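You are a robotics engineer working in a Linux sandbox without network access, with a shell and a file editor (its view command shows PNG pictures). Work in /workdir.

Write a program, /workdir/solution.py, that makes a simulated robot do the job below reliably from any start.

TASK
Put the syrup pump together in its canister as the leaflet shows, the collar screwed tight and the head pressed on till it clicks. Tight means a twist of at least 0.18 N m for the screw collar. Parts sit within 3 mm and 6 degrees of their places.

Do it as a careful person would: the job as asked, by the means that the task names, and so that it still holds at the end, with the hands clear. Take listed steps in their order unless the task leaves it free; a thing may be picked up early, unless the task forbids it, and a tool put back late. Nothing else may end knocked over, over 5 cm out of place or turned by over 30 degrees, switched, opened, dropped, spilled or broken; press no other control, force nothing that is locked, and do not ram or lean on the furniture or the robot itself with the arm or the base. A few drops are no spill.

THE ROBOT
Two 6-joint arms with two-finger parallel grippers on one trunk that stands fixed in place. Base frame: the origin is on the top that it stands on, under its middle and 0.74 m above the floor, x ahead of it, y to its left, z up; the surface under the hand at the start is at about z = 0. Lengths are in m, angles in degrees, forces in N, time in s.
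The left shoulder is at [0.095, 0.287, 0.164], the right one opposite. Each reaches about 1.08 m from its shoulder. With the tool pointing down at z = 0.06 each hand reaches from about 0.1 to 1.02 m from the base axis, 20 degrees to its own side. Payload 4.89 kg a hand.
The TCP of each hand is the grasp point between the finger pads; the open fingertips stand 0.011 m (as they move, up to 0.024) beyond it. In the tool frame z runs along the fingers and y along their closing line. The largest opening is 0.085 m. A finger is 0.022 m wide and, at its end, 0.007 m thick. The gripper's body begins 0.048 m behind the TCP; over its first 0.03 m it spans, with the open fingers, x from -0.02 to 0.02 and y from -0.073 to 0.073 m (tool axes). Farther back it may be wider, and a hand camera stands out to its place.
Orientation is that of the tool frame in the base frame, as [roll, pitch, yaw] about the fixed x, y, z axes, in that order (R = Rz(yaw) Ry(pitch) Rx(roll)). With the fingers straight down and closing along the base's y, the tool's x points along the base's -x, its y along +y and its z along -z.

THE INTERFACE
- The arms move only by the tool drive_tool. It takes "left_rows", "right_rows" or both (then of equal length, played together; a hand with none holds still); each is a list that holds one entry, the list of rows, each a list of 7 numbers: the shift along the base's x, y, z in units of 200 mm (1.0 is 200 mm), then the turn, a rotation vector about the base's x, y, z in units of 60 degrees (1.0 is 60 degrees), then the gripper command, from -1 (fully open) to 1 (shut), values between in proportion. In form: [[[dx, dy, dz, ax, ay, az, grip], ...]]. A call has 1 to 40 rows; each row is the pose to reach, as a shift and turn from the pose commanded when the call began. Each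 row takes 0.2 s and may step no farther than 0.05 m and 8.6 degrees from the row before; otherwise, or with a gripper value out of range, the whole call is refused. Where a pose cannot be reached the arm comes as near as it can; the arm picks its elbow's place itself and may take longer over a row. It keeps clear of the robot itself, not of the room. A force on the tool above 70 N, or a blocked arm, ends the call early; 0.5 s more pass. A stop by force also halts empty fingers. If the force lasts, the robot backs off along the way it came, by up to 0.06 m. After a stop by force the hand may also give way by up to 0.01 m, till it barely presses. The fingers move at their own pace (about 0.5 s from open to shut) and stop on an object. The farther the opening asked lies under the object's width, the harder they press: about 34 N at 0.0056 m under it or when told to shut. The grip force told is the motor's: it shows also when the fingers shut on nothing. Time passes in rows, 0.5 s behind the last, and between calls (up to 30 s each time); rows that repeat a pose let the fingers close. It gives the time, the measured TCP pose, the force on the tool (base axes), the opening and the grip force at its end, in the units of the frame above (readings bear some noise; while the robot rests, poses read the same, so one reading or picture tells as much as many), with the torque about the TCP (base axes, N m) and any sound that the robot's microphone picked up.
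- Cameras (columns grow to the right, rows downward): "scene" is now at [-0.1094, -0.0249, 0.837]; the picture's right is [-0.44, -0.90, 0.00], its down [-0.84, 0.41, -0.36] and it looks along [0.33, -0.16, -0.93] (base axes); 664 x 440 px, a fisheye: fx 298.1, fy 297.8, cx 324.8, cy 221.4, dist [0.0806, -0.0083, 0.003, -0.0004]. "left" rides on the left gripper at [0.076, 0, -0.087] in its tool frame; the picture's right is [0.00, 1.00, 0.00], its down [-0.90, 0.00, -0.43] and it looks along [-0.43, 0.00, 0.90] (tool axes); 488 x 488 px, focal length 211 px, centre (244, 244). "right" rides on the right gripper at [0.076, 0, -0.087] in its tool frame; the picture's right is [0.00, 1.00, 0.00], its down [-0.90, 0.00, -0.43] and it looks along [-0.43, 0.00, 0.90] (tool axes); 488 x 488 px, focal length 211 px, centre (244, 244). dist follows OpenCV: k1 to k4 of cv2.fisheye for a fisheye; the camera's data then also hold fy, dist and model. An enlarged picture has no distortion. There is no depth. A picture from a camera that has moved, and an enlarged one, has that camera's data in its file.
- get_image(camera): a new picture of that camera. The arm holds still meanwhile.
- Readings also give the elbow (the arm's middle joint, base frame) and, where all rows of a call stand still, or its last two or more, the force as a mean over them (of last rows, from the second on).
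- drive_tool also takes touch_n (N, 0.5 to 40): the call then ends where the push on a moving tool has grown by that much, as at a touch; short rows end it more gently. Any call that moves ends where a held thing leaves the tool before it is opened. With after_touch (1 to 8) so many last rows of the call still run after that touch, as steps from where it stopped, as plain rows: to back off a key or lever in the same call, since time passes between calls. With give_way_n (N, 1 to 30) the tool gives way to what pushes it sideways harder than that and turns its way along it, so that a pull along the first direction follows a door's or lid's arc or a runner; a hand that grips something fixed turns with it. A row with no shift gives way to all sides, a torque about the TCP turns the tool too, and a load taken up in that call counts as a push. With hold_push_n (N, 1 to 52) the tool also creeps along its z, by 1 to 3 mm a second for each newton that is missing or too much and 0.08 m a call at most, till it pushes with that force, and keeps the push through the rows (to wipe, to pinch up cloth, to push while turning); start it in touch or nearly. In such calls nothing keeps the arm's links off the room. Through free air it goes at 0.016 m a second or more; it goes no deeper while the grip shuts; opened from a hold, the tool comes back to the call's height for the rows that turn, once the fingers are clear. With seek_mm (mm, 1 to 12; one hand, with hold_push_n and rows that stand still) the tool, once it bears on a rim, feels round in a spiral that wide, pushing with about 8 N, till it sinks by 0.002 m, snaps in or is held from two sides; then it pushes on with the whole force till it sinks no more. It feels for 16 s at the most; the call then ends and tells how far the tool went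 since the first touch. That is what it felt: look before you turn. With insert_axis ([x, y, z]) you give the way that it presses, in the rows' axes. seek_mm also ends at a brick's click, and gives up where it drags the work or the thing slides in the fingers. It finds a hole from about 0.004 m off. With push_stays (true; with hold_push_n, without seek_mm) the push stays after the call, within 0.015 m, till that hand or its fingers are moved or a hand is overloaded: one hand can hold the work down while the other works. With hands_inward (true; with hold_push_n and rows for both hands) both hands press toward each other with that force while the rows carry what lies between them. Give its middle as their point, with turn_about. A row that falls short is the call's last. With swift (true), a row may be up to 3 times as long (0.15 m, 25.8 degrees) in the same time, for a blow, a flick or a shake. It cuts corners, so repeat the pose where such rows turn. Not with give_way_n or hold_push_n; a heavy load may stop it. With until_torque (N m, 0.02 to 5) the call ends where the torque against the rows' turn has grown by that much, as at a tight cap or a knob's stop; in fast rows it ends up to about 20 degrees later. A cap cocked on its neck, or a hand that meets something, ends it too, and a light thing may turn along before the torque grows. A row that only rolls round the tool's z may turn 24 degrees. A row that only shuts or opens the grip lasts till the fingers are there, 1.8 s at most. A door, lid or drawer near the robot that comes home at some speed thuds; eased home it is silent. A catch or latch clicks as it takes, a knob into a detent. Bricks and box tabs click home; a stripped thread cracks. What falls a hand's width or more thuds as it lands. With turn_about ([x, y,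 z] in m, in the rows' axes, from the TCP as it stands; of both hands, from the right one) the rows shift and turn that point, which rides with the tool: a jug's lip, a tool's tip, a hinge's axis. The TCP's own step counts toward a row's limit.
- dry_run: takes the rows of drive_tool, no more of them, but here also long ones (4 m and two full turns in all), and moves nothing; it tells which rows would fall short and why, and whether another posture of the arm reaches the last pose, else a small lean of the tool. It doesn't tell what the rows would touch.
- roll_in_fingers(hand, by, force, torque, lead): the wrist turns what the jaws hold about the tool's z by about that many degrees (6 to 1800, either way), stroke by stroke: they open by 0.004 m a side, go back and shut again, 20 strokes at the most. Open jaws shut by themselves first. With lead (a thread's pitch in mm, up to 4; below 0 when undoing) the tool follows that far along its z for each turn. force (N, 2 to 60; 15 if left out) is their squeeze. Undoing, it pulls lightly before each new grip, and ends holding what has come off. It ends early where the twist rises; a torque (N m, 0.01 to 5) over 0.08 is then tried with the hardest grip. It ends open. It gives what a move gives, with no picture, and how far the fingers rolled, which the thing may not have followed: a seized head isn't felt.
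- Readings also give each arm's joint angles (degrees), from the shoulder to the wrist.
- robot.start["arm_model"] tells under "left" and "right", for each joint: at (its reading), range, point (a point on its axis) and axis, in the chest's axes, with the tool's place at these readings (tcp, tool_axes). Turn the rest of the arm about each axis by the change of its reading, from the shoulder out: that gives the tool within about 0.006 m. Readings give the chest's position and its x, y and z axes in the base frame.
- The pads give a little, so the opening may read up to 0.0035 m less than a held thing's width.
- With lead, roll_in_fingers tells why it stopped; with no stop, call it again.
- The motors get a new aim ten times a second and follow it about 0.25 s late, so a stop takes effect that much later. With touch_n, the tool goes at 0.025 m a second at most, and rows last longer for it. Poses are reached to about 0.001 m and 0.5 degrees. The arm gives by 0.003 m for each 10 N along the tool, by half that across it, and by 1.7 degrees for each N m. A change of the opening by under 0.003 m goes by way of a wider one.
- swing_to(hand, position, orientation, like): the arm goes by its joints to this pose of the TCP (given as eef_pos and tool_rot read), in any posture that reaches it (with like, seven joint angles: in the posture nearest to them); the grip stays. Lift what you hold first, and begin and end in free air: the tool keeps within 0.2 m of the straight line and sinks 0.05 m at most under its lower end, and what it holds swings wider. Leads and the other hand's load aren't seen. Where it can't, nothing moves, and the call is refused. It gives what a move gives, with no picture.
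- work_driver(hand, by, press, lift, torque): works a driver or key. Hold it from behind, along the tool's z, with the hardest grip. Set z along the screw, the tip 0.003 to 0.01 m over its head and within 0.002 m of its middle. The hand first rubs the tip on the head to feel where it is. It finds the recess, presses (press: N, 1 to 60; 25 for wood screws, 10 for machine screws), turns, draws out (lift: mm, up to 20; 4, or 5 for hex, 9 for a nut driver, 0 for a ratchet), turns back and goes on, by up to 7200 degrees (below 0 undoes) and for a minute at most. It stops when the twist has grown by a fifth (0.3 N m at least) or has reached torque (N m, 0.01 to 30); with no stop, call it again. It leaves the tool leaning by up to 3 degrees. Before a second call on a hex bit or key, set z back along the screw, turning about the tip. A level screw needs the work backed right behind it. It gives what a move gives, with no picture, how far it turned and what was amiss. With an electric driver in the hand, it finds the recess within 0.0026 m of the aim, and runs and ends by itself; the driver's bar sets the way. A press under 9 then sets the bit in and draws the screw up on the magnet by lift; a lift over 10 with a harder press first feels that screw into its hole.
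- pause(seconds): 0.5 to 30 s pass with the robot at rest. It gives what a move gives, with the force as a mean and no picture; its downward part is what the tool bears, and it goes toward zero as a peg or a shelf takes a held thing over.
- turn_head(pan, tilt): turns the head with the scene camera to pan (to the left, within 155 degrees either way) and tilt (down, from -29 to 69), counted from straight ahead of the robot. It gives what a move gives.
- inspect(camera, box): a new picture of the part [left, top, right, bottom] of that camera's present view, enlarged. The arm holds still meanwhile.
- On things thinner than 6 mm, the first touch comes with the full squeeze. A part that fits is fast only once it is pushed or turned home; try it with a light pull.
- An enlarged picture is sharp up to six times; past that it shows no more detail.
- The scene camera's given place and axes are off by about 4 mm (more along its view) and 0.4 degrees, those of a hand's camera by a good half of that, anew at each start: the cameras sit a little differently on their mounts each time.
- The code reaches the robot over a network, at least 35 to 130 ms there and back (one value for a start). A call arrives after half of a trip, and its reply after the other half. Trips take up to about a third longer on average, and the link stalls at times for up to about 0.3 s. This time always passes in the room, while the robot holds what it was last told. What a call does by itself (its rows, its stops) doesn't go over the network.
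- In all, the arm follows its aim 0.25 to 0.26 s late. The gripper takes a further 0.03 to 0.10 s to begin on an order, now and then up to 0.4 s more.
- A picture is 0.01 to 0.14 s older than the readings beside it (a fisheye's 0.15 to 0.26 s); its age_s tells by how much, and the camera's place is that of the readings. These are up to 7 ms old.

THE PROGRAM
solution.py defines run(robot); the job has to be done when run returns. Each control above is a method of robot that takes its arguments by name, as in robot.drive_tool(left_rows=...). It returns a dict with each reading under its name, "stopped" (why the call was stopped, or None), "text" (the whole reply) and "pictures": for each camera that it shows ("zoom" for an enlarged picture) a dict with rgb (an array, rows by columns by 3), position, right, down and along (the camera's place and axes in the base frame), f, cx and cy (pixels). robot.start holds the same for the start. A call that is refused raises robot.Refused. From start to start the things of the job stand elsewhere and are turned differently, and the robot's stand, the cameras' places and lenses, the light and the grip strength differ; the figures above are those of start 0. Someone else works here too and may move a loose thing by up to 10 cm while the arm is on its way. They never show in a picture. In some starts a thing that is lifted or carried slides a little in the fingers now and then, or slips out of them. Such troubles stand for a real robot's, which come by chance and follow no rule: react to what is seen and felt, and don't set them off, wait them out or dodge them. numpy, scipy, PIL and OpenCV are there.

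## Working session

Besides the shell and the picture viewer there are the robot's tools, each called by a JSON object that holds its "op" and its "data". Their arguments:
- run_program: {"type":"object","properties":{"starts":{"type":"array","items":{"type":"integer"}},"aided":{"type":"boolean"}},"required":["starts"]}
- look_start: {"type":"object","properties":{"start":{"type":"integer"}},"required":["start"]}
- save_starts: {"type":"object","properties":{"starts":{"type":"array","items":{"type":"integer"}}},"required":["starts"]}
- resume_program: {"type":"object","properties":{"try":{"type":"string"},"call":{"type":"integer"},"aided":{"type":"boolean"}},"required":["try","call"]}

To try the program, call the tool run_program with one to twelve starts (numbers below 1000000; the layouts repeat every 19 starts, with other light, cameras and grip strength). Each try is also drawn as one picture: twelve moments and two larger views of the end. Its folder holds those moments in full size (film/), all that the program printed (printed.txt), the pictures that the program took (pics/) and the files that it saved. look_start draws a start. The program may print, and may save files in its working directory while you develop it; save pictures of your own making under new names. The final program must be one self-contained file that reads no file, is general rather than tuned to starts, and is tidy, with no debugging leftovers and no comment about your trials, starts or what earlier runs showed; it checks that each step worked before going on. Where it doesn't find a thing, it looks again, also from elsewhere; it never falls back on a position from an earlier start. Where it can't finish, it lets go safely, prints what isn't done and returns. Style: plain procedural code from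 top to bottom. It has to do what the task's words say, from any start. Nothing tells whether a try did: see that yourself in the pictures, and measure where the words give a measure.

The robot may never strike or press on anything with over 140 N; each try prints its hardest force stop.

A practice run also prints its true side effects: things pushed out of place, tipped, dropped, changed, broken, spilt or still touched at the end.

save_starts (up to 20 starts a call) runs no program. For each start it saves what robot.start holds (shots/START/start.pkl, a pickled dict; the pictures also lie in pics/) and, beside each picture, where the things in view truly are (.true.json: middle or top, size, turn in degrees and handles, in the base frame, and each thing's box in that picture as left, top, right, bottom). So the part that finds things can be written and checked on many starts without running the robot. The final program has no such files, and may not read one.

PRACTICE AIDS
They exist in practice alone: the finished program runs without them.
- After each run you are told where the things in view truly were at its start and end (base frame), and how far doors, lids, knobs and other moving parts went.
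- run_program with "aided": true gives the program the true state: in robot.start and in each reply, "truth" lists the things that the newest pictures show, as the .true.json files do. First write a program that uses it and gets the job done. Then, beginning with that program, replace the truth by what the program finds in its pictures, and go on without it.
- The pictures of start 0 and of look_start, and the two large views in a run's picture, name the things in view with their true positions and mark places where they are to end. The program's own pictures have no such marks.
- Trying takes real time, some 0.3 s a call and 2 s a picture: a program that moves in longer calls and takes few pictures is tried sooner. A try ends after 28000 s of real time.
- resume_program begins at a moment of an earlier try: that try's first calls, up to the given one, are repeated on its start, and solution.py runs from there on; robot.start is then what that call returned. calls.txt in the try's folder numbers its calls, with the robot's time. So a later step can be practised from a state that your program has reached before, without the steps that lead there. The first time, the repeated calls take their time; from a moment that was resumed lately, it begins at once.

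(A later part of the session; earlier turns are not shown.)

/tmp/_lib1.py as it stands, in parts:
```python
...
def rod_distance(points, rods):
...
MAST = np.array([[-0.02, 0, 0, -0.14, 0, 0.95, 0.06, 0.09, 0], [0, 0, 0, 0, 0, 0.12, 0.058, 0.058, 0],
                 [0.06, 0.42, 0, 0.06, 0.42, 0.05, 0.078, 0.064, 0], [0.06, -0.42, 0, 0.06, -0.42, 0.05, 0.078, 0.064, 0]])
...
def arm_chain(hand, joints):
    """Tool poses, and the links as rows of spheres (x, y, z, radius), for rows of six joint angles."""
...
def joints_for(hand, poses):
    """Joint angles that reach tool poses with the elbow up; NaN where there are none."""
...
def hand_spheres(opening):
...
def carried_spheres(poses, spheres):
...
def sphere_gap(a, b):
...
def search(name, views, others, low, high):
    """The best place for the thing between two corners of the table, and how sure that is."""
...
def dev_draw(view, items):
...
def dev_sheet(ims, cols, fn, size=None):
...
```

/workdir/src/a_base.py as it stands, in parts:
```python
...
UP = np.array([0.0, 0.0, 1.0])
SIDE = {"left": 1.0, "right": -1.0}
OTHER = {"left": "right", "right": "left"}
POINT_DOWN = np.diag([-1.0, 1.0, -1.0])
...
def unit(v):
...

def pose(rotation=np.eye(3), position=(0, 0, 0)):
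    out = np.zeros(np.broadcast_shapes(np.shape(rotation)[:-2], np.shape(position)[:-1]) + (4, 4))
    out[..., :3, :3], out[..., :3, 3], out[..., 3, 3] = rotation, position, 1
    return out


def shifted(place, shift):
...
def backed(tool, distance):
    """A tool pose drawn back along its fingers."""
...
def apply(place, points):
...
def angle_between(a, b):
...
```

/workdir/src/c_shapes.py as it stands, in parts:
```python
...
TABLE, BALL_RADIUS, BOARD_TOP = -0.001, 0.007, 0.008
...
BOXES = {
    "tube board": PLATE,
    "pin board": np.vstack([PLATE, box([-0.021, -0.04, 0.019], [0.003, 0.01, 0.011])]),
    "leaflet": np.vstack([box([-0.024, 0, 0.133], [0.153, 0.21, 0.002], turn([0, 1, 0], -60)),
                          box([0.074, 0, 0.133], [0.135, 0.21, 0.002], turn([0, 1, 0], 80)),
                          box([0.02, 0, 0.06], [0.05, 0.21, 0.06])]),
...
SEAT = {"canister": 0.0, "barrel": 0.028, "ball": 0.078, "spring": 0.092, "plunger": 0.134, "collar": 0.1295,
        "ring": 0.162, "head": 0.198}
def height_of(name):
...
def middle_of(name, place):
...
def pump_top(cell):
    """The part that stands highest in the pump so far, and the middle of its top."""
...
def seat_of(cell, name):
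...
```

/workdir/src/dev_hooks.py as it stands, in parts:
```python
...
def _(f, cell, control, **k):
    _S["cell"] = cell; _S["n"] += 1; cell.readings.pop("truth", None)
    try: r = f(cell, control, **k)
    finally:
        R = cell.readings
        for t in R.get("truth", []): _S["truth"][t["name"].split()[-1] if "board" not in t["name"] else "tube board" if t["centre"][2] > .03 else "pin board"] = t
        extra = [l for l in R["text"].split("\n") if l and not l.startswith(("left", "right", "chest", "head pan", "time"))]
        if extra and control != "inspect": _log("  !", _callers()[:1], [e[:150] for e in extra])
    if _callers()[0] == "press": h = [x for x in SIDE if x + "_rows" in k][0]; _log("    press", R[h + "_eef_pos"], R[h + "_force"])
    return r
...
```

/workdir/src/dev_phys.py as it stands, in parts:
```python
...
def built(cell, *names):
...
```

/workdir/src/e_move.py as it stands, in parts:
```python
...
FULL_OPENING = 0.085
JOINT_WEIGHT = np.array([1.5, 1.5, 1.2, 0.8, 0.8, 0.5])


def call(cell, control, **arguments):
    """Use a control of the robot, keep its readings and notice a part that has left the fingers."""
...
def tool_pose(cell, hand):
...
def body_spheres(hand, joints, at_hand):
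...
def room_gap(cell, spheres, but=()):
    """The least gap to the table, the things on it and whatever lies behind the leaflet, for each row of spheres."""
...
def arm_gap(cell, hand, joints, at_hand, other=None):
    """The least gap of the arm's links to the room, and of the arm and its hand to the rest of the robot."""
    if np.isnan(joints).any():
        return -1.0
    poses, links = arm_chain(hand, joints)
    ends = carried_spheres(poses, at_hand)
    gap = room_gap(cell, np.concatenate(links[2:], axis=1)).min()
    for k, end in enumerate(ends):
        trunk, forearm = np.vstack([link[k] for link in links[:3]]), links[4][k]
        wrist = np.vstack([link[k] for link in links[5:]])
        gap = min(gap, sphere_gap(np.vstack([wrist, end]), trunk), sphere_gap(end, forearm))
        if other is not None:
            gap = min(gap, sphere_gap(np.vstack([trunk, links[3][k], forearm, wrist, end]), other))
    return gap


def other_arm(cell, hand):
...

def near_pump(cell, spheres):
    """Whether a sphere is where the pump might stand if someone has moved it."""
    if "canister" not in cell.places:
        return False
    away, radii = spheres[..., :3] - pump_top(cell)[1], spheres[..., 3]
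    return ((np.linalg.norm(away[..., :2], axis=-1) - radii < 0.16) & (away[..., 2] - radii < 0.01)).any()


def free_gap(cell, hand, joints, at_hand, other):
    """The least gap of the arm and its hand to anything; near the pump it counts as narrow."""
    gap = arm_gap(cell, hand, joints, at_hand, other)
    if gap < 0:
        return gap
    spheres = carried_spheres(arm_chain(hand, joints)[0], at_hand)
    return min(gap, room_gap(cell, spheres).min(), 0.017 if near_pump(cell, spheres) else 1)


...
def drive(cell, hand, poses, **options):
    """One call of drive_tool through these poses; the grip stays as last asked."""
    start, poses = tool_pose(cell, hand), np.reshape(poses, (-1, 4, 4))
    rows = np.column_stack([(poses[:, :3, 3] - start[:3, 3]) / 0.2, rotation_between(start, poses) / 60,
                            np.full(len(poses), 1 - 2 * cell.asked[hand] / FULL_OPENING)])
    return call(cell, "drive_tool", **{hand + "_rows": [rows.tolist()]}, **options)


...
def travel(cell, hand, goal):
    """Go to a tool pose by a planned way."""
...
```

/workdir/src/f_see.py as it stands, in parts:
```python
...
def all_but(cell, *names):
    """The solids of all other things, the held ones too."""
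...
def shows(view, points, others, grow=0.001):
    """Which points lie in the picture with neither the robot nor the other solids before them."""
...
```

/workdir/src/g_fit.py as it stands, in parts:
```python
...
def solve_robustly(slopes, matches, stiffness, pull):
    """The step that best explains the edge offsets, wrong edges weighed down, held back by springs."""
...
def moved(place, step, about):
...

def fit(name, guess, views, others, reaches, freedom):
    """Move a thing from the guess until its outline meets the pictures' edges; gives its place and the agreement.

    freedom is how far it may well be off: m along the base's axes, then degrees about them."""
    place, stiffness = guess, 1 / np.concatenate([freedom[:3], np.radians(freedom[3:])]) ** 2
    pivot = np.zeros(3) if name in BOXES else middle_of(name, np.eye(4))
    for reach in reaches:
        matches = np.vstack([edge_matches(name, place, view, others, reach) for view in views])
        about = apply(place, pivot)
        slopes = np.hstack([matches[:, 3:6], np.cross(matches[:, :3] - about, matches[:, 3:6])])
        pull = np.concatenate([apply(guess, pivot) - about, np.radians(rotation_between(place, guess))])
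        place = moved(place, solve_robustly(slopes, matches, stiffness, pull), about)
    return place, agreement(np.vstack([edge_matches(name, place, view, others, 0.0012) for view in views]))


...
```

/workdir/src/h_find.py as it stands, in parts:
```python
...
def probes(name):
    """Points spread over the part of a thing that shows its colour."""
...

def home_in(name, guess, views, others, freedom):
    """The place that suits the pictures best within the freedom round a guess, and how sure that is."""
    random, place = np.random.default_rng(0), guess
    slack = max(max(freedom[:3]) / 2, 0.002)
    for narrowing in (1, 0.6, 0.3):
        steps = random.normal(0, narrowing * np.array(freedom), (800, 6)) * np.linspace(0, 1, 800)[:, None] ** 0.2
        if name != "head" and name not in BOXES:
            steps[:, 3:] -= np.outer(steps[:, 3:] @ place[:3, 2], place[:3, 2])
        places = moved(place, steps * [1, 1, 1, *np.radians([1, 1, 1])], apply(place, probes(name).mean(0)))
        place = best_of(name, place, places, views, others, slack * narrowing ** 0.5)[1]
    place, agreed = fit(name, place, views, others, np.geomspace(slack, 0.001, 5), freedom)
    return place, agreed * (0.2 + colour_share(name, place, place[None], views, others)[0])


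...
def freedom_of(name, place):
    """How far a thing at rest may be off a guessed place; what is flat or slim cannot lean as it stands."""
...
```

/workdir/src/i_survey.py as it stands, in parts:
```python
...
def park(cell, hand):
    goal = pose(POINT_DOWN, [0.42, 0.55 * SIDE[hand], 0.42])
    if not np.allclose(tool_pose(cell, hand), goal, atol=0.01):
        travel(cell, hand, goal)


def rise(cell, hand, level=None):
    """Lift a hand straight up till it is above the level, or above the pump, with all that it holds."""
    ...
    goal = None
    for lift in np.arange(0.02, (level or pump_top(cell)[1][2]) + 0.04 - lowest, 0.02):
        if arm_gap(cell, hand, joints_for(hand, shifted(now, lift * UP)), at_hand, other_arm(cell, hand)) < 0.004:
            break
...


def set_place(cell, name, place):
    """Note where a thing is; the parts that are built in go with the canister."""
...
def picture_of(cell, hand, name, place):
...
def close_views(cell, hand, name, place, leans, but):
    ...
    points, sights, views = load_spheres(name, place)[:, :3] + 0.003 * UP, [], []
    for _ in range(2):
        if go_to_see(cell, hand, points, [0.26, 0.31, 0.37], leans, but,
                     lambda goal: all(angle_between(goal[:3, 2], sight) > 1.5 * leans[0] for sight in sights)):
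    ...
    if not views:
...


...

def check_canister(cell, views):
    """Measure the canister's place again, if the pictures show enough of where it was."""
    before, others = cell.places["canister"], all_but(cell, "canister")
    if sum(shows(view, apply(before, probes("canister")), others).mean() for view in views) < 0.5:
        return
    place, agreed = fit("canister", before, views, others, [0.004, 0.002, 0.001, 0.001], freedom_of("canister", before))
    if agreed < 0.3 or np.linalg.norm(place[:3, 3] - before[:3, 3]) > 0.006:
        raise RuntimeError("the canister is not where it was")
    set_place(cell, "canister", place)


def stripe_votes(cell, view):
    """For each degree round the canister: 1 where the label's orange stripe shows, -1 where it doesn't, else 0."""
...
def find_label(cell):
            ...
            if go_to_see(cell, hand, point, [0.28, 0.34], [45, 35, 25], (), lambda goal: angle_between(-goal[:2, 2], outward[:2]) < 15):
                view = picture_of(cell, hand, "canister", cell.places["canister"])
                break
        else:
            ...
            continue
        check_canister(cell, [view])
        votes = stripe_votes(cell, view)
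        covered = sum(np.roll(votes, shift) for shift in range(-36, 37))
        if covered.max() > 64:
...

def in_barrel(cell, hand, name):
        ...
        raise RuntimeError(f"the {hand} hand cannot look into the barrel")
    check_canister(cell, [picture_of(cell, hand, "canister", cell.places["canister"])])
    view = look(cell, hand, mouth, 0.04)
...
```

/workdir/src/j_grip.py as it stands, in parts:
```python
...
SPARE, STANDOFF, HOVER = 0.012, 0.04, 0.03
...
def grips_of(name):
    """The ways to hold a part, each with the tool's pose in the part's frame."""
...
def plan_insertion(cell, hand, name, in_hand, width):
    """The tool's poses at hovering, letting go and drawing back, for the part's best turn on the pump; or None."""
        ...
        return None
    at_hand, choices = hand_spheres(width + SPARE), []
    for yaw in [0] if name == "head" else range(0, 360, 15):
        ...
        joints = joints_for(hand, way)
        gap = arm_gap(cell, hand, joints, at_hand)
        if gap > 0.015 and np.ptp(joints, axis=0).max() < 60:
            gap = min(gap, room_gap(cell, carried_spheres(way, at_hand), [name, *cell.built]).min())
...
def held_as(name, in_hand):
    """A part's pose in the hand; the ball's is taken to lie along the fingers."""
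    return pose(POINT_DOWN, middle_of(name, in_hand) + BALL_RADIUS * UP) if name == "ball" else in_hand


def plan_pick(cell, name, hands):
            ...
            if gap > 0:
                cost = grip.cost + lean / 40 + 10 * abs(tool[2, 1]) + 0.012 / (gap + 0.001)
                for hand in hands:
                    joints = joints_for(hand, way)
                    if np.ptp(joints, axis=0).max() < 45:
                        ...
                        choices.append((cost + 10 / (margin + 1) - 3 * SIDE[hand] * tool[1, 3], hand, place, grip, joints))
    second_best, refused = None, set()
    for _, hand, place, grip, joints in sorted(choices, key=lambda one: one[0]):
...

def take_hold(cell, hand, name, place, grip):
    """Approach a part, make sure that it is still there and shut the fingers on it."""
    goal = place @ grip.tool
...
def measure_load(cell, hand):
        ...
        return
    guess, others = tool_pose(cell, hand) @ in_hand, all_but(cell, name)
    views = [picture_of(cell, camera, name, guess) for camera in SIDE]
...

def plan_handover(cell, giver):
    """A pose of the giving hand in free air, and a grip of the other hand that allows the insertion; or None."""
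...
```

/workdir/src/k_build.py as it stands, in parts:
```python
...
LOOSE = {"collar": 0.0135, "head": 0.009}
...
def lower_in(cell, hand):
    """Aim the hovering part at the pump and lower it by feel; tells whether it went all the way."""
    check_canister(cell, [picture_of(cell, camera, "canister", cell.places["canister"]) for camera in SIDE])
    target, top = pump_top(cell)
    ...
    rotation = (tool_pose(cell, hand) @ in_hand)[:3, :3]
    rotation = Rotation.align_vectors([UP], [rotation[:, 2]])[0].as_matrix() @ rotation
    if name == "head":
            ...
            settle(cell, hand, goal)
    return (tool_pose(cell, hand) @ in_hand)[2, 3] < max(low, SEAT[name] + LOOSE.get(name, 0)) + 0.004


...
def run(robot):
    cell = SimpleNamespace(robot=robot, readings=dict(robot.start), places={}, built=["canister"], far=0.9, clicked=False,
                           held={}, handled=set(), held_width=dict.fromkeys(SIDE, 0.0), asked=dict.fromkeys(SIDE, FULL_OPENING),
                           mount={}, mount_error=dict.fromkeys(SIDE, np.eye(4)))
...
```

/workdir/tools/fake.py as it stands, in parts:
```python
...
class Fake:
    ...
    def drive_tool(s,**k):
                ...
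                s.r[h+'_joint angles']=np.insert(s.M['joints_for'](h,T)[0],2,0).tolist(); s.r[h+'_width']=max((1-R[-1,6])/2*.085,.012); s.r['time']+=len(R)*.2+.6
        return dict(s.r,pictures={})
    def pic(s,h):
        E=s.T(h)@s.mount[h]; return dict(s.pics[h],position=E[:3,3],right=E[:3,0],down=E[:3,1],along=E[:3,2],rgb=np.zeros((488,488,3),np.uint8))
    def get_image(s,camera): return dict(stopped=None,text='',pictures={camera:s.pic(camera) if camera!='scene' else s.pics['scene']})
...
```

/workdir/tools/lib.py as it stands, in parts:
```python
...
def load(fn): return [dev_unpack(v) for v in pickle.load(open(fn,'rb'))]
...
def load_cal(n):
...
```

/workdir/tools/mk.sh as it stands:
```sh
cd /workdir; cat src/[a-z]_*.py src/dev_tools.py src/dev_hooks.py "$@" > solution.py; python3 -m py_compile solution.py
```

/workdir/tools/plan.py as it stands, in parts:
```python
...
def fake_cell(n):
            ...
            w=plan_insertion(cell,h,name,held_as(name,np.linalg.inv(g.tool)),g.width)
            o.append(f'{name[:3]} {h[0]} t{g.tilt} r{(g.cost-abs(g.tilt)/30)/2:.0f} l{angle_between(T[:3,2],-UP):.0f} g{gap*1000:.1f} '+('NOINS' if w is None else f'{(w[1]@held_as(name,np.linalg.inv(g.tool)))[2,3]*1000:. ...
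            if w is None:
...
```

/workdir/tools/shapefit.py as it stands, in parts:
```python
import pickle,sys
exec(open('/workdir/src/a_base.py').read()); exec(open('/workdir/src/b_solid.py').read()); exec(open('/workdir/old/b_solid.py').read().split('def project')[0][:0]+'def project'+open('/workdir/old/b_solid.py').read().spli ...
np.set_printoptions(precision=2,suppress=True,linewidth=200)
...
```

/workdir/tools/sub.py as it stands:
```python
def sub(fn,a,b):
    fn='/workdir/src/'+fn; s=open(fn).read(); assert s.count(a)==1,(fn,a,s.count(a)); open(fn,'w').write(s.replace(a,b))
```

```bash
cd /workdir; cat > /tmp/d1.py <<'E'
import sys,re; sys.path.insert(0,'/workdir/tools'); from lib import *
o=pickle.load(open('/workdir/runs/017_start0/dry.pkl','rb')); at=hand_spheres(.04)
from collections import defaultdict
D=defaultdict(list)
for st,Q,ql,r in o:
    m=re.search(r'\(row (\d+): ([^;]*);',r['text'])
    if not m: D[(st,r['text'][:30])].append(0); continue
    k=int(m[1])-1; P,L=arm_chain('right',Q[k]); L=[l[0] for l in L]+[carried_spheres(P,at)[0]]; P2,M=arm_chain('left',ql); M=[l[0] for l in M]+[carried_spheres(P2,at)[0]]
    if 'other arm' in m[2]:
        G=np.array([[sphere_gap(a,b) for b in M] for a in L]); i,j=np.unravel_index(G.argmin(),G.shape); D[(st,m[2])].append((round(G.min()*1000),int(i),int(j)))
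    elif 'joint' in m[2]: D[(st,m[2])].append(tuple(Q[k].round().astype(int).tolist()))
    else:
        gm=[(rod_distance(a[:,:3],MAST)-a[:,3]).min() for a in L[2:]]; gs=min(sphere_gap(np.vstack(L[5:]),np.vstack(L[:3])),sphere_gap(L[8],L[4]))
        D[(st,m[2])].append((round(min(gs,*gm)*1000),'self' if gs<min(gm) else 'mast%d'%(np.argmin(gm)+2)))
for k,v in sorted(D.items()): print(k,len(v),sorted(v,reverse=True)[:24] if v[0]!=0 else '')
E
python3 /tmp/d1.py; cat > /tmp/r.py <<'E'

def run(robot):
    def say(r): print([l for l in r["text"].split("\n") if not l.startswith(("right", "chest", "head pan", "left_j", "left_el"))], [(t["name"], t["centre"], t["tilt"]) for t in robot.get_image(camera="right").get("truth", []) if "barrel" in t["name"] or "can" in t["name"]])
    say(robot.start)
    say(robot.drive_tool(left_rows=[[[0, 0, 0, 0, 0, 0, 1]] * 2], hold_push_n=4, seek_mm=3, insert_axis=[0, 0, -1]))
    say(robot.pause(seconds=1))
E
bash tools/mk.sh /tmp/r.py
```

```text
(0, 'every row is in reach') 107 
(0, 'joint 6 at its end (1 is at the shoulder)') 10 [(73, -23, 127, 112, 96, -112), (58, 4, 130, 134, 118, -126), (58, -8, 123, 108, 118, -127), (49, 14, 108, 99, 110, -127), (49, -14, 129, 116, 94, -137), (-63, -43, 135, 98, 86, 121), (-68, -41, 124, 90, 83, 116), (-68, -43, 134, 100, 87, 118), (-68, -44, 126, 83, 90, 115), (-68, -46, 137, 85, 78, 112)]
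(0, "the arm would meet the robot's body") 33 [(29, 'self'), (21, 'self'), (21, 'self'), (19, 'self'), (18, 'self'), (16, 'self'), (16, 'self'), (15, 'self'), (15, 'self'), (15, 'self'), (14, 'self'), (14, 'mast3'), (13, 'self'), (13, 'self'), (11, 'self'), (9, 'self'), (9, 'self'), (8, 'self'), (8, 'self'), (8, 'self'), (8, 'self'), (7, 'self'), (7, 'self'), (7, 'self')]
(1, 'every row is in reach') 36 
(1, 'joint 6 at its end (1 is at the shoulder)') 16 [(68, 53, 28, 85, 95, -116), (67, -4, 135, 128, 91, -117), (65, 21, 80, 88, 128, -116), (63, 24, 100, 150, 109, -121), (56, 52, 24, 78, 97, -127), (56, -6, 98, 103, 119, -131), (55, 6, 89, 114, 120, -132), (53, 22, 72, 103, 111, -131), (51, 33, 50, 97, 105, -137), (50, 2, 94, 79, 108, -129), (49, -15, 118, 119, 104, -138), (47, 19, 88, 95, 97, -135), (45, 19, 81, 136, 92, -137), (44, 17, 74, 81, 107, -138), (42, 22, 93, 106, 60, -143), (42, 20, 85, 67, 86, -140)]
(1, 'the arm would meet the other arm') 97 [(29, 7, 3), (24, 8, 2), (19, 8, 1), (18, 6, 3), (17, 6, 3), (16, 8, 2), (16, 6, 3), (14, 6, 3), (12, 8, 2), (12, 8, 1), (11, 8, 2), (8, 8, 2), (8, 8, 2), (8, 6, 2), (6, 7, 3), (5, 6, 3), (2, 8, 1), (1, 6, 3), (0, 6, 3), (0, 6, 2), (-1, 8, 1), (-2, 8, 2), (-2, 8, 1), (-2, 7, 3)]
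(1, "the arm would meet the robot's body") 1 [(-9, 'mast8')]
(2, 'every row is in reach') 67 
(2, 'joint 6 at its end (1 is at the shoulder)') 1 [(28, 6, 89, 95, 90, -158)]
(2, 'the arm would meet the other arm') 12 [(29, 6, 5), (-2, 3, 8), (-5, 8, 5), (-6, 7, 6), (-8, 8, 8), (-8, 8, 7), (-9, 8, 7), (-10, 6, 6), (-11, 8, 7), (-11, 6, 6), (-12, 7, 6), (-15, 5, 7)]
(3, 'every row is in reach') 72 
(3, 'joint 6 at its end (1 is at the shoulder)') 5 [(55, 13, 78, 66, 130, -119), (48, 7, 97, 93, 126, -133), (39, -2, 91, 93, 96, -142), (35, 20, 62, 58, 114, -142), (33, 25, 60, 35, 119, -135)]
(3, 'the arm would meet the other arm') 3 [(-4, 7, 8), (-12, 6, 8), (-23, 7, 6)]
```

{"op": "resume_program", "data": {"try": "015_start0", "call": 122, "aided": true}}

```text
start 0: the program ran to its end; ended at 189 s after 5 calls; force stops 0; side effects: pump base is still touched; pump barrel is still touched; picture: runs/018_start0/film.png
truly, at the start (base frame, m): syrup canister middle [0.372, 0.05, 0.072], turned -165.0 degrees; pump barrel middle [0.374, 0.18, 0.015], turned 80.0 degrees; steel spring middle [0.131, 0.205, 0.021], turned 9.0 degrees; pump plunger middle [0.462, 0.159, 0.009], turned -178.0 degrees; portion ring middle [0.431, -0.07, 0.007], turned 164.0 degrees; screw collar middle [0.247, -0.198, 0.025], turned 158.0 degrees; pump head middle [0.223, -0.104, 0.015], turned -99.0 degrees; leaflet middle [0.592, 0.103, 0.133], turned -91.0 degrees; parts board middle [0.308, -0.259, 0.017], turned -102.0 degrees; parts board middle [0.358, 0.32, 0.042], turned -90.0 degrees
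truly, at the end (base frame, m): syrup canister middle [0.372, 0.05, 0.072], turned -165.0 degrees; pump barrel middle [0.372, 0.051, 0.124], turned 56.0 degrees; steel spring middle [0.131, 0.205, 0.021], turned 9.0 degrees; pump plunger middle [0.462, 0.159, 0.009], turned -178.0 degrees; portion ring middle [0.431, -0.07, 0.007], turned 164.0 degrees; screw collar middle [0.247, -0.198, 0.025], turned 158.0 degrees; pump head middle [0.223, -0.104, 0.015], turned -99.0 degrees; leaflet middle [0.592, 0.103, 0.133], turned -91.0 degrees; parts board middle [0.358, 0.32, 0.042], turned -90.0 degrees; parts board middle [0.308, -0.259, 0.017], turned -102.0 degrees
['time: 180.1', 'left_eef_pos: [0.3589, 0.0545, 0.1921]', 'left_tool_rot: [-179.5, 75.4, 165.5]', 'left_force: [0.1, -1.3, 0.4]', 'left_ft_torque: [-0.02, 0.02, -0.04]', 'left_width: 0.0288', 'left_gripper_force: 33.8', "left joints allow a turn about the tool's z of: [180.0, -160.0]", "stopped in row 33 (left hand): the force on the tool changed by as much as was asked; the commanded pose now lies on the row's line, as far along as the tool got"] [('syrup canister', [0.372, 0.05, 0.072], 0), ('pump barrel', [0.372, 0.051, 0.156], 0)]
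['time: 187.5', 'left_eef_pos: [0.3584, 0.0544, 0.1595]', 'left_tool_rot: [179.7, 75.6, 164.1]', 'left_force: [0.1, -0.4, -0.2]', 'left_mean force: [-0.05, -0.45, 0.51]', 'left_ft_torque: [-0.05, 0.01, 0.02]', 'left_width: 0.0288', 'left_gripper_force: 33.9', "left joints allow a turn about the tool's z of: [180.0, -160.0]", 'the left tool went since the first touch: [-0.0005, -0.0003, -0.0323]', 'stopped in row 2 (left hand): it sank and bears again, or is held from two sides; the commanded pose is now the measured one'] [('syrup canister', [0.372, 0.05, 0.072], 0), ('pump barrel', [0.372, 0.051, 0.124], 1)]
['time: 189.1', 'left_eef_pos: [0.3584, 0.0544, 0.1595]', 'left_tool_rot: [179.6, 75.6, 164.0]', 'left_force: [-0.9, -1.8, 0.5]', 'left_mean force: [-0.18, -0.22, 0.75]', 'left_ft_torque: [-0.03, -0.03, -0.01]', 'left_width: 0.0288', 'left_gripper_force: 33.9'] [('syrup canister', [0.372, 0.05, 0.072], 0), ('pump barrel', [0.372, 0.051, 0.124], 1)]
```

```bash
cd /workdir; python3 - <<'E'
exec(open('/workdir/tools/sub.py').read())
sub('e_move.py','''JOINT_WEIGHT = np.array([1.5, 1.5, 1.2, 0.8, 0.8, 0.5])
''','''JOINT_WEIGHT = np.array([1.5, 1.5, 1.2, 0.8, 0.8, 0.5])
SELF_MARGIN = 0.01
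PARKED = {hand: pose(POINT_DOWN, [0.42, 0.55 * side, 0.42]) for hand, side in SIDE.items()}
''')
sub('e_move.py','''    gap = room_gap(cell, np.concatenate(links[2:], axis=1)).min()
''','''    gap = room_gap(cell, np.concatenate(links[2:], axis=1)).min() + SELF_MARGIN
''')
sub('e_move.py','''other))
    return gap
''','''other))
    return gap - SELF_MARGIN
''')
sub('e_move.py','''    return call(cell, "drive_tool", **{hand + "_rows": [rows.tolist()]}, **options)
''','''    reply = call(cell, "drive_tool", **{hand + "_rows": [rows.tolist()]}, **options)
    if "out of reach" in reply["text"]:
        raise RuntimeError(f"the {hand} arm fell short of a pose")
    return reply
''')
sub('e_move.py','''def near_pump(''','''def parked_arm(hand):
    return body_spheres(hand, joints_for(hand, PARKED[hand]), hand_spheres(FULL_OPENING))


def near_pump(''')
sub('i_survey.py','''    goal = pose(POINT_DOWN, [0.42, 0.55 * SIDE[hand], 0.42])
    if not np.allclose(tool_pose(cell, hand), goal, atol=0.01):
        travel(cell, hand, goal)
''','''    if not np.allclose(tool_pose(cell, hand), PARKED[hand], atol=0.02):
        travel(cell, hand, PARKED[hand])
''')
sub('i_survey.py','other_arm(cell, hand)) < 0.004:','other_arm(cell, hand)) < 0.003:')
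sub('i_survey.py','''def check_canister(cell, views):
    """Measure the canister's place again, if the pictures show enough of where it was."""
    before, others = cell.places["canister"], all_but(cell, "canister")
    if sum(shows(view, apply(before, probes("canister")), others).mean() for view in views) < 0.5:
        return
    place, agreed = fit("canister", before, views, others, [0.004, 0.002, 0.001, 0.001], freedom_of("canister", before))
    if agreed < 0.3 or np.linalg.norm(place[:3, 3] - before[:3, 3]) > 0.006:
        raise RuntimeError("the canister is not where it was")
    set_place(cell, "canister", place)
''','''def check_canister(cell, *hands):
    """Make sure that the canister has not been moved, as far as these hands' cameras see it; gives their pictures."""
    before, others = cell.places["canister"], all_but(cell, "canister")
    views = [picture_of(cell, hand, "canister", before) for hand in hands]
    if sum(shows(view, apply(before, probes("canister")), others).mean() for view in views) > 0.4:
        place, agreed = fit("canister", before, views, others, [0.004, 0.002, 0.001, 0.001], freedom_of("canister", before))
        if agreed < 0.3 or np.linalg.norm(place[:3, 3] - before[:3, 3]) > 0.007:
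            raise RuntimeError("the canister is not where it was")
        if all(angle_between(tool_pose(cell, hand)[:3, 2], pump_top(cell)[1] - view["eye"][:3, 3]) < 30 for hand, view in zip(hands, views)) or len(hands) > 1:
            set_place(cell, "canister", place)
    return views
''')
sub('i_survey.py','''                view = picture_of(cell, hand, "canister", cell.places["canister"])
''','')
sub('i_survey.py','''        check_canister(cell, [view])
        votes = stripe_votes(cell, view)
''','''        votes = stripe_votes(cell, *check_canister(cell, hand))
''')
import re
for f in ('i_survey.py','j_grip.py','k_build.py'):
    s=open('src/'+f).read()
    s=s.replace('check_canister(cell, [picture_of(cell, hand, "canister", cell.places["canister"])])','check_canister(cell, hand)').replace('check_canister(cell, [picture_of(cell, camera, "canister", cell.places["canister"]) for camera in SIDE])','check_canister(cell, *SIDE)')
    open('src/'+f,'w').write(s)
# freedom along given axes
sub('g_fit.py','''def fit(name, guess, views, others, reaches, freedom):''','''def fit(name, guess, views, others, reaches, freedom, axes=np.eye(3)):''')
sub('g_fit.py',"m along the base's axes, then","m along the axes, then")
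sub('g_fit.py','''    pivot = np.zeros(3) if name in BOXES else middle_of(name, np.eye(4))
''','''    pivot, axes = np.zeros(3) if name in BOXES else middle_of(name, np.eye(4)), np.kron(np.eye(2), axes)
''')
sub('g_fit.py','moved(place, solve_robustly(slopes, matches, stiffness, pull), about)','moved(place, axes @ solve_robustly(slopes @ axes, matches, stiffness, pull @ axes), about)')
sub('h_find.py','def home_in(name, guess, views, others, freedom):','def home_in(name, guess, views, others, freedom, axes=np.eye(3)):')
sub('h_find.py','''[:, None] ** 0.2
''','''[:, None] ** 0.2
        steps = steps @ np.kron(np.eye(2), axes).T
''')
sub('h_find.py','np.geomspace(slack, 0.001, 5), freedom)','np.geomspace(slack, 0.001, 5), freedom, axes)')
s=open('src/j_grip.py').read()
a=s.index('    guess, others = tool_pose(cell, hand) @ in_hand'); b=s.index('def plan_handover')
s=s[:a]+'''    tool, others = tool_pose(cell, hand), all_but(cell, name)
    views = [picture_of(cell, camera, name, tool @ in_hand) for camera in SIDE]
    guesses = [tool @ in_hand] + [home_in(name, tool @ in_hand, views, others, [slide, 0.0001, slide, 0.1, tilt, 1], tool[:3, :3])[0]
                                  for slide, tilt in ((0.003, 4), (0.008, 12))]
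    (place, agreed), *slid = [fit(name, guess, views, others, [0.0015, 0.001], [0.001] * 3 + [0.3] * 3) for guess in guesses]
    if max(one[1] for one in slid) > agreed + 0.05:
        place = max(slid, key=lambda one: one[1])[0]
    cell.held[hand] = (name, np.linalg.inv(tool) @ place)


'''+s[b:]
open('src/j_grip.py','w').write(s)
sub('j_grip.py','''    """A part's pose in the hand; the ball's is taken to lie along the fingers."""
    return pose(POINT_DOWN, middle_of(name, in_hand) + BALL_RADIUS * UP) if name == "ball" else in_hand
''','''    """A part's pose in the hand once the pads have centred it; the ball's axis is taken along the fingers."""
    middle, axis = middle_of(name, in_hand) * [1, 0, 1], in_hand[:3, 2]
    rotation = POINT_DOWN if name == "ball" else turn_onto(axis, axis * [1, 0, 1]) @ in_hand[:3, :3]
    return pose(rotation, middle - height_of(name) / 2 * rotation[:, 2])
''')
sub('a_base.py','''def pose(rotation''','''def turn_onto(a, b):
    return Rotation.align_vectors([unit(b)], [unit(a)])[0].as_matrix()


def pose(rotation''')
sub('k_build.py','Rotation.align_vectors([UP], [rotation[:, 2]])[0].as_matrix() @ rotation','turn_onto(rotation[:, 2], UP) @ rotation')
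s=open('src/j_grip.py').read()
a=s.index('    second_best, refused = None'); b=s.index('def take_hold')
s=s[:a]+'''    reserves, fits, parked = {}, {}, {hand: parked_arm(OTHER[hand]) for hand in hands}
    for _, hand, place, grip, joints in sorted(choices, key=lambda one: one[0]):
        gap = arm_gap(cell, hand, joints[[0, 4, -1]], hand_spheres(grip.width + SPARE), parked[hand])
        if gap > 0.003:
            kind = (hand, grip.cost, grip.tilt, id(grip) if name == "head" else 0)
            if kind not in fits:
                fits[kind] = plan_insertion(cell, hand, name, held_as(name, np.linalg.inv(grip.tool)), grip.width) is not None
            if fits[kind] and gap > 0.02:
                return hand, place, grip
            reserves.setdefault((fits[kind], round(min(gap, 0.02) / 0.005)), (hand, place, grip))
    if not reserves:
        raise RuntimeError(f"there is no room to grip the {name}")
    return reserves[max(reserves)]


'''+s[b:]
open('src/j_grip.py','w').write(s)
sub('j_grip.py','''0.012 / (gap + 0.001)
''','''0.012 / (gap + 0.001)
                cost += 3 * sum(np.allclose(tool, missed, atol=[0.3, 0.3, 0.2, 0.015]) for missed in cell.missed_grips)
''')
sub('j_grip.py','''    take_hold(cell, hand, name, place, grip)
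    glide''','''    cell.missed_grips.append(place @ grip.tool)
    take_hold(cell, hand, name, place, grip)
    cell.missed_grips.pop()
    glide''')
sub('j_grip.py','''    at_hand, choices = hand_spheres(width + SPARE), []''','''    at_hand, other, choices = hand_spheres(width + SPARE), parked_arm(OTHER[hand]), []''')
sub('j_grip.py','''gap = arm_gap(cell, hand, joints, at_hand)
''','''gap = arm_gap(cell, hand, joints, at_hand, other)
''')
sub('k_build.py','handled=set(),','handled=set(), missed_grips=[],')
sub('k_build.py','''    for _ in range(2):
        reply = call''','''    for _ in range(5):
        reply = call''')
sub('k_build.py','''    return (tool_pose(cell, hand) @ in_hand)[2, 3] < max(low, SEAT[name] + LOOSE.get(name, 0)) + 0.004
''','''    deep = max(low, SEAT[name] + LOOSE.get(name, 0)) + 0.004
    if (tool_pose(cell, hand) @ in_hand)[2, 3] > deep:
        drive(cell, hand, [tool_pose(cell, hand)] * 2, hold_push_n=4, seek_mm=4, insert_axis=[0, 0, -1])
    return (tool_pose(cell, hand) @ in_hand)[2, 3] < deep
''')
sub('dev_hooks.py','''not l.startswith(("left", "right", "chest", "head pan", "time"))]''','''not l.startswith(("left_", "right_", "left joints", "right joints", "chest", "head pan", "time"))]''')
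s=open('tools/plan.py').read().replace('handled=set(),','handled=set(), missed_grips=[],').replace("g{gap*1000:.1f} ","g{gap*1000:.1f} a{1000*arm_gap(cell,h,joints_for(h,T),hand_spheres(g.width+SPARE),parked_arm(OTHER[h])):.0f} ").replace("else f'{(w[1]@held_as(name,np.linalg.inv(g.tool)))[2,3]*1000:.0f}'","else ''").replace(" r{(g.cost-abs(g.tilt)/30)/2:.0f}",""); open('tools/plan.py','w').write(s)
s=open('tools/fake.py').read().replace("return dict(s.r,pictures={})\n    def pic","return dict(s.r,pictures={},text='',stopped=None)\n    def pic"); open('tools/fake.py','w').write(s)
E
bash tools/all.sh tools/plan.py; bash tools/mk.sh
```

```text
0 bar l t-75 l11 g6.7 a70  | bal l t0 l0 g5.3 a71  | spr l t15 l16 g25.6 a43  | plu l t90 l5 g1.1 a53  | col r t0 l0 g7.9 a54  | rin r t0 l1 g3.0 a67  | hea r t0 l1 g6.7 a82  12
1 bar l t-75 l11 g8.1 a82  | bal l t0 l0 g5.0 a82  | spr l t0 l1 g28.9 a82  | plu l t105 l10 g3.8 a39 NOINS | HO z[-0.5 -0.5 -0.7] t0 | col r t-15 l15 g5.6 a44  | rin r t0 l3 g4.5 a46  | hea r t0 l1 g13.9 a82  14
2 bar l t90 l3 g10.5 a82  | bal l t0 l0 g5.0 a82  | spr l t15 l16 g26.8 a31  | plu l t0 l0 g55.0 a82  | col r t0 l0 g7.8 a82  | rin r t15 l16 g1.2 a46  | hea r t15 l15 g12.1 a75  11
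3 bar l t-75 l16 g3.5 a82  | bal l t0 l0 g5.0 a50  | spr l t0 l2 g26.5 a82  | plu l t0 l0 g47.5 a82  | col r t-15 l15 g6.3 a67  | rin r t0 l0 g2.6 a82  | hea r t0 l15 g12.5 a82  10
4 bar l t-75 l3 g7.5 a80  | bal l t0 l0 g5.5 a55  | spr l t0 l1 g22.5 a82  | plu l t0 l0 g52.8 a82  | col r t0 l1 g7.8 a64  | rin r t0 l0 g2.9 a62  | hea r t0 l1 g13.5 a82  10
5 bar l t-75 l10 g9.3 a57  | bal l t-15 l15 g4.8 a76  | spr l t15 l16 g11.8 a60  | plu l t0 l1 g36.0 a57  | col r t0 l0 g8.1 a82  | rin r t0 l1 g4.6 a82  | hea r t0 l1 g14.8 a58  11
6 bar l t90 l5 g7.8 a73  | bal l t-15 l15 g5.3 a82  | spr l t0 l3 g13.9 a82  | plu l t0 l1 g45.8 a82  | col r t0 l0 g8.0 a82  | rin r t0 l1 g5.0 a82  | hea r t0 l0 g14.2 a46  11
7 bar l t-75 l11 g7.9 a55  | bal l t0 l0 g5.3 a82  | spr l t0 l1 g26.0 a82  | plu l t0 l0 g27.8 a82  | col r t0 l1 g6.7 a82  | rin l t0 l0 g4.0 a78  | hea r t15 l14 g12.6 a66  11
8 bar l t-75 l16 g8.7 a59  | bal l t0 l0 g5.5 a49  | spr l t15 l17 g25.6 a39  | plu l t0 l0 g43.4 a21  | col r t-30 l30 g3.2 a40  | rin r t15 l14 g2.4 a51  | hea r t0 l1 g13.9 a82  11
9 bar l t-75 l11 g8.1 a70  | bal l t0 l0 g4.6 a82  | spr l t0 l2 g27.0 a82  | plu l t0 l0 g46.3 a82  | col r t0 l1 g6.4 a82  | rin r t0 l1 g4.2 a82  | hea r t0 l12 g13.7 a82  10
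10 bar r t-75 l10 g7.1 a82  | bal l t0 l0 g5.1 a77  | spr l t0 l2 g27.8 a82  | plu l t0 l0 g56.2 a82  | col r t-30 l30 g3.3 a46  | rin r t0 l1 g2.6 a37  | hea r t-165 l15 g16.7 a62 NOINS | HO z[ 0.1  0.7 -0.7] t0 18
11 bar l t-75 l11 g8.0 a82  | bal l t0 l0 g5.4 a82  | spr l t0 l1 g29.1 a82  | plu l t105 l10 g2.9 a44 NOINS | HO z[-0.5 -0.5 -0.7] t0 | col r t0 l1 g7.2 a82  | rin r t0 l1 g4.0 a59  | hea r t-15 l15 g11.9 a68  13
12 bar l t90 l4 g9.5 a67  | bal l t0 l0 g4.8 a82  | spr l t0 l2 g17.0 a82  | plu l t0 l0 g54.4 a82  | col r t45 l33 g6.1 a37  | rin r t0 l1 g4.4 a82  | hea r t0 l10 g15.1 a78  11
13 bar l t-75 l15 g3.7 a64  | bal l t0 l0 g5.3 a82  | spr l t0 l1 g28.5 a82  | plu l t0 l0 g55.3 a82  | col r t0 l0 g7.8 a82  | rin r t0 l0 g3.8 a82  | hea r t15 l14 g11.2 a32  12
14 bar l t-75 l10 g7.1 a58  | bal l t0 l0 g4.9 a77  | spr l t0 l1 g27.9 a79  | plu l t0 l0 g54.6 a82  | col r t0 l1 g7.2 a43  | rin r t0 l0 g1.8 a62  | hea r t15 l15 g4.4 a40  11
15 bar l t120 l29 g4.2 a36 NOINS | HO z[ 0.8 -0.3 -0.5] t-75 | bal l t0 l0 g5.2 a81  | spr l t0 l1 g28.6 a49  | plu l t0 l0 g51.0 a71  | col r t0 l13 g8.3 a82  | rin l t0 l0 g3.9 a65  | hea r t-30 l26 g4.0 a48  15
16 bar l t-75 l16 g3.9 a82  | bal l t0 l0 g3.5 a82  | spr r t0 l1 g26.3 a82  | plu l t0 l0 g32.1 a82  | col r t15 l14 g4.3 a25  | rin r t0 l1 g3.4 a77  | hea r t-15 l14 g11.1 a48  11
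17 bar l t-75 l10 g6.0 a78  | bal l t0 l0 g5.1 a82  | spr l t0 l8 g19.3 a82  | plu l t0 l1 g45.9 a82  | col r t0 l0 g6.9 a80  | rin r t0 l1 g3.2 a63  | hea r t0 l1 g14.1 a82  13
18 bar l t-75 l10 g7.2 a82  | bal l t0 l0 g5.3 a82  | spr l t0 l1 g27.1 a82  | plu l t0 l0 g11.0 a82  | col r t0 l1 g6.8 a74  | rin r t-15 l15 g2.3 a42  | hea r t0 l1 g13.3 a80  10
```

```bash
cd /workdir; cat > /tmp/p2.py <<'E'
import sys; sys.path.insert(0,'/workdir/tools'); from plan import *
for n,name in ((1,'plunger'),(15,'barrel'),(2,'ring'),(12,'collar')):
    cell=fake_cell(n)
    for k in list(SEAT)[1:list(SEAT).index(name)]: cell.built.append(k); cell.places[k]=seat_of(cell,k)
    P=cell.places[name]; print(n,name,middle_of(name,P)*1000,P[:3,2],cell.places['canister'][:3,3]*1000)
    best={}
    for g in grips_of(name):
        T=P@g.tool
        if angle_between(T[:3,2],-UP)>50 or abs(T[2,1])>.45: continue
        way=np.vstack([backed(T, np.linspace(0, STANDOFF, 5)), shifted(T, np.outer([0.015, 0.03, 0.06], UP))])
        gap=room_gap(cell,carried_spheres(way,hand_spheres(g.width+SPARE)),[name]).min()
        key=(round((g.cost-abs(g.tilt)/30)/2),g.tilt)
        if key not in best or gap>best[key][0]: best[key]=(gap,g,way)
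    for key,(gap,g,way) in best.items():
        if gap>-.003: print(key,round(gap*1000,1),[(h,round(1000*arm_gap(cell,h,joints_for(h,way),hand_spheres(g.width+SPARE),parked_arm(OTHER[h]))),plan_insertion(cell,h,name,np.linalg.inv(g.tool),g.width) is not None) for h in SIDE])
E
python3 /tmp/p2.py; python3 - <<'E'
import sys; sys.path.insert(0,'/workdir/tools'); from lib import *
ims=[]
for n,name in ((1,'plunger'),(15,'barrel'),(2,'ring'),(12,'collar')):
    V=load_cal(n); P=pickle.load(open(f'/workdir/tools/P{n}.pkl','rb'))
    ims+=[dev_draw(v,[(k,p) for k,p in P.items() if k!='leaflet']) for v in V if v['tag']==name]
dev_sheet(ims,4,'/tmp/a.png',400)
E
```

```text
1 plunger [181.1 225.5   7.8] [-1.   0.  -0.1] [ 334.1 -100.    -1. ]
(0, -120) -1.5 [('left', 55, False), ('right', -50, False)]
(0, -105) 0.6 [('left', 19, False), ('right', -67, True)]
(0, -90) 1.3 [('left', -1000, False), ('right', -67, False)]
(0, -75) -0.9 [('left', -1000, True), ('right', -53, True)]
(0, -60) -2.8 [('left', -1000, True), ('right', -33, True)]
(0, 60) -2.8 [('left', -1000, True), ('right', -33, True)]
(0, 75) -0.9 [('left', -1000, True), ('right', -53, True)]
(0, 90) 1.3 [('left', -1000, False), ('right', -67, True)]
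(0, 105) 0.6 [('left', -2, False), ('right', -67, True)]
(0, 120) -1.5 [('left', 20, False), ('right', -50, False)]
(1, -135) -2.3 [('left', -1000, False), ('right', -17, False)]
(1, -120) -0.6 [('left', 72, False), ('right', -34, False)]
(1, -105) 1.4 [('left', 31, False), ('right', -55, True)]
(1, -90) 2.1 [('left', -1000, False), ('right', -67, False)]
(1, -75) -0.0 [('left', -1000, True), ('right', -66, True)]
(1, -60) -1.8 [('left', -1000, True), ('right', -48, True)]
(1, 60) -1.8 [('left', -1000, True), ('right', -48, True)]
(1, 75) -0.0 [('left', -1000, True), ('right', -66, True)]
(1, 90) 2.1 [('left', -1000, False), ('right', -67, True)]
(1, 105) 1.4 [('left', 12, False), ('right', -55, True)]
(1, 120) -0.6 [('left', 36, False), ('right', -33, False)]
(1, 135) -2.3 [('left', 67, False), ('right', -25, False)]
(2, -135) 0.2 [('left', -1000, False), ('right', 8, False)]
(2, -120) 1.9 [('left', 82, False), ('right', -15, False)]
(2, -105) 3.8 [('left', 50, False), ('right', -33, False)]
(2, -90) 4.5 [('left', -1000, False), ('right', -47, False)]
(2, -75) 2.5 [('left', -1000, False), ('right', -63, False)]
(2, -60) 0.7 [('left', -1000, False), ('right', -63, False)]
(2, 60) 0.7 [('left', -1000, False), ('right', -63, False)]
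(2, 75) 2.5 [('left', -1000, False), ('right', -63, False)]
(2, 90) 4.5 [('left', -1000, False), ('right', -47, False)]
(2, 105) 3.8 [('left', 37, False), ('right', -31, False)]
(2, 120) 1.9 [('left', 64, False), ('right', -27, False)]
(2, 135) 0.2 [('left', 75, False), ('right', -7, False)]
15 barrel [233.  302.5  21.6] [-1.  -0.2 -0. ] [294.6 -75.4  -1. ]
(0, -135) 1.4 [('left', -1000, False), ('right', -19, False)]
(0, -120) 4.7 [('left', 15, False), ('right', -47, False)]
(0, -105) 6.3 [('left', -24, False), ('right', -76, False)]
(0, -90) 7.9 [('left', -1000, False), ('right', -87, False)]
(0, -75) 6.5 [('left', -1000, True), ('right', -109, True)]
(0, 75) 6.5 [('left', -1000, True), ('right', -109, True)]
(0, 90) 7.9 [('left', -1000, True), ('right', -82, True)]
(0, 105) 6.3 [('left', -62, False), ('right', -85, False)]
(0, 120) 4.7 [('left', -18, False), ('right', -78, False)]
(0, 135) -1.5 [('left', 56, False), ('right', -37, False)]
(1, -135) 2.9 [('left', -1000, False), ('right', 14, False)]
(1, -120) 4.2 [('left', -1000, False), ('right', -15, False)]
(1, -105) 6.0 [('left', -1000, False), ('right', -44, False)]
(1, -90) 7.7 [('left', -1000, False), ('right', -72, False)]
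(1, -75) 5.7 [('left', -1000, False), ('right', -91, False)]
(1, -60) 4.0 [('left', -1000, False), ('right', -106, False)]
(1, -45) 2.7 [('left', -1000, False), ('right', -101, False)]
(1, 45) 2.7 [('left', -1000, False), ('right', -101, False)]
(1, 60) 4.0 [('left', -1000, False), ('right', -106, False)]
(1, 75) 5.7 [('left', -1000, False), ('right', -91, False)]
(1, 90) 7.7 [('left', -1000, False), ('right', -82, False)]
(1, 105) 6.0 [('left', 3, False), ('right', -84, False)]
(1, 120) 4.2 [('left', 36, False), ('right', -50, False)]
(1, 135) 2.9 [('left', 66, False), ('right', -13, False)]
2 ring [ 151.4 -215.1    6.4] [0. 0. 1.] [281.  -86.6  -1. ]
(0, -45) -2.7 [('left', -67, True), ('right', -1000, True)]
(0, -30) -0.8 [('left', -64, True), ('right', -1000, True)]
(0, -15) 1.3 [('left', -95, True), ('right', -1000, True)]
(0, 0) 3.4 [('left', -39, True), ('right', -1000, True)]
(0, 15) 1.3 [('left', -95, True), ('right', -1000, True)]
(0, 30) -0.8 [('left', -64, True), ('right', -1000, True)]
(0, 45) -2.7 [('left', -96, True), ('right', -1000, True)]
12 collar [ 199.8 -277.4   20.6] [-0.2 -0.   1. ] [295.7 -27.   -1. ]
(0, -60) 0.8 [('left', -4, True), ('right', -1000, True)]
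(0, -45) 6.1 [('left', -35, True), ('right', -1000, True)]
(0, -30) 7.8 [('left', -64, True), ('right', -1000, True)]
(0, -15) 9.2 [('left', -89, True), ('right', -1000, True)]
(0, 0) 9.3 [('left', -105, True), ('right', -1000, True)]
(0, 15) 9.2 [('left', -75, True), ('right', -1000, True)]
(0, 30) 7.8 [('left', -85, True), ('right', 0, True)]
(0, 45) 6.1 [('left', -65, True), ('right', 37, True)]
(0, 60) 3.1 [('left', -31, True), ('right', 70, True)]
```

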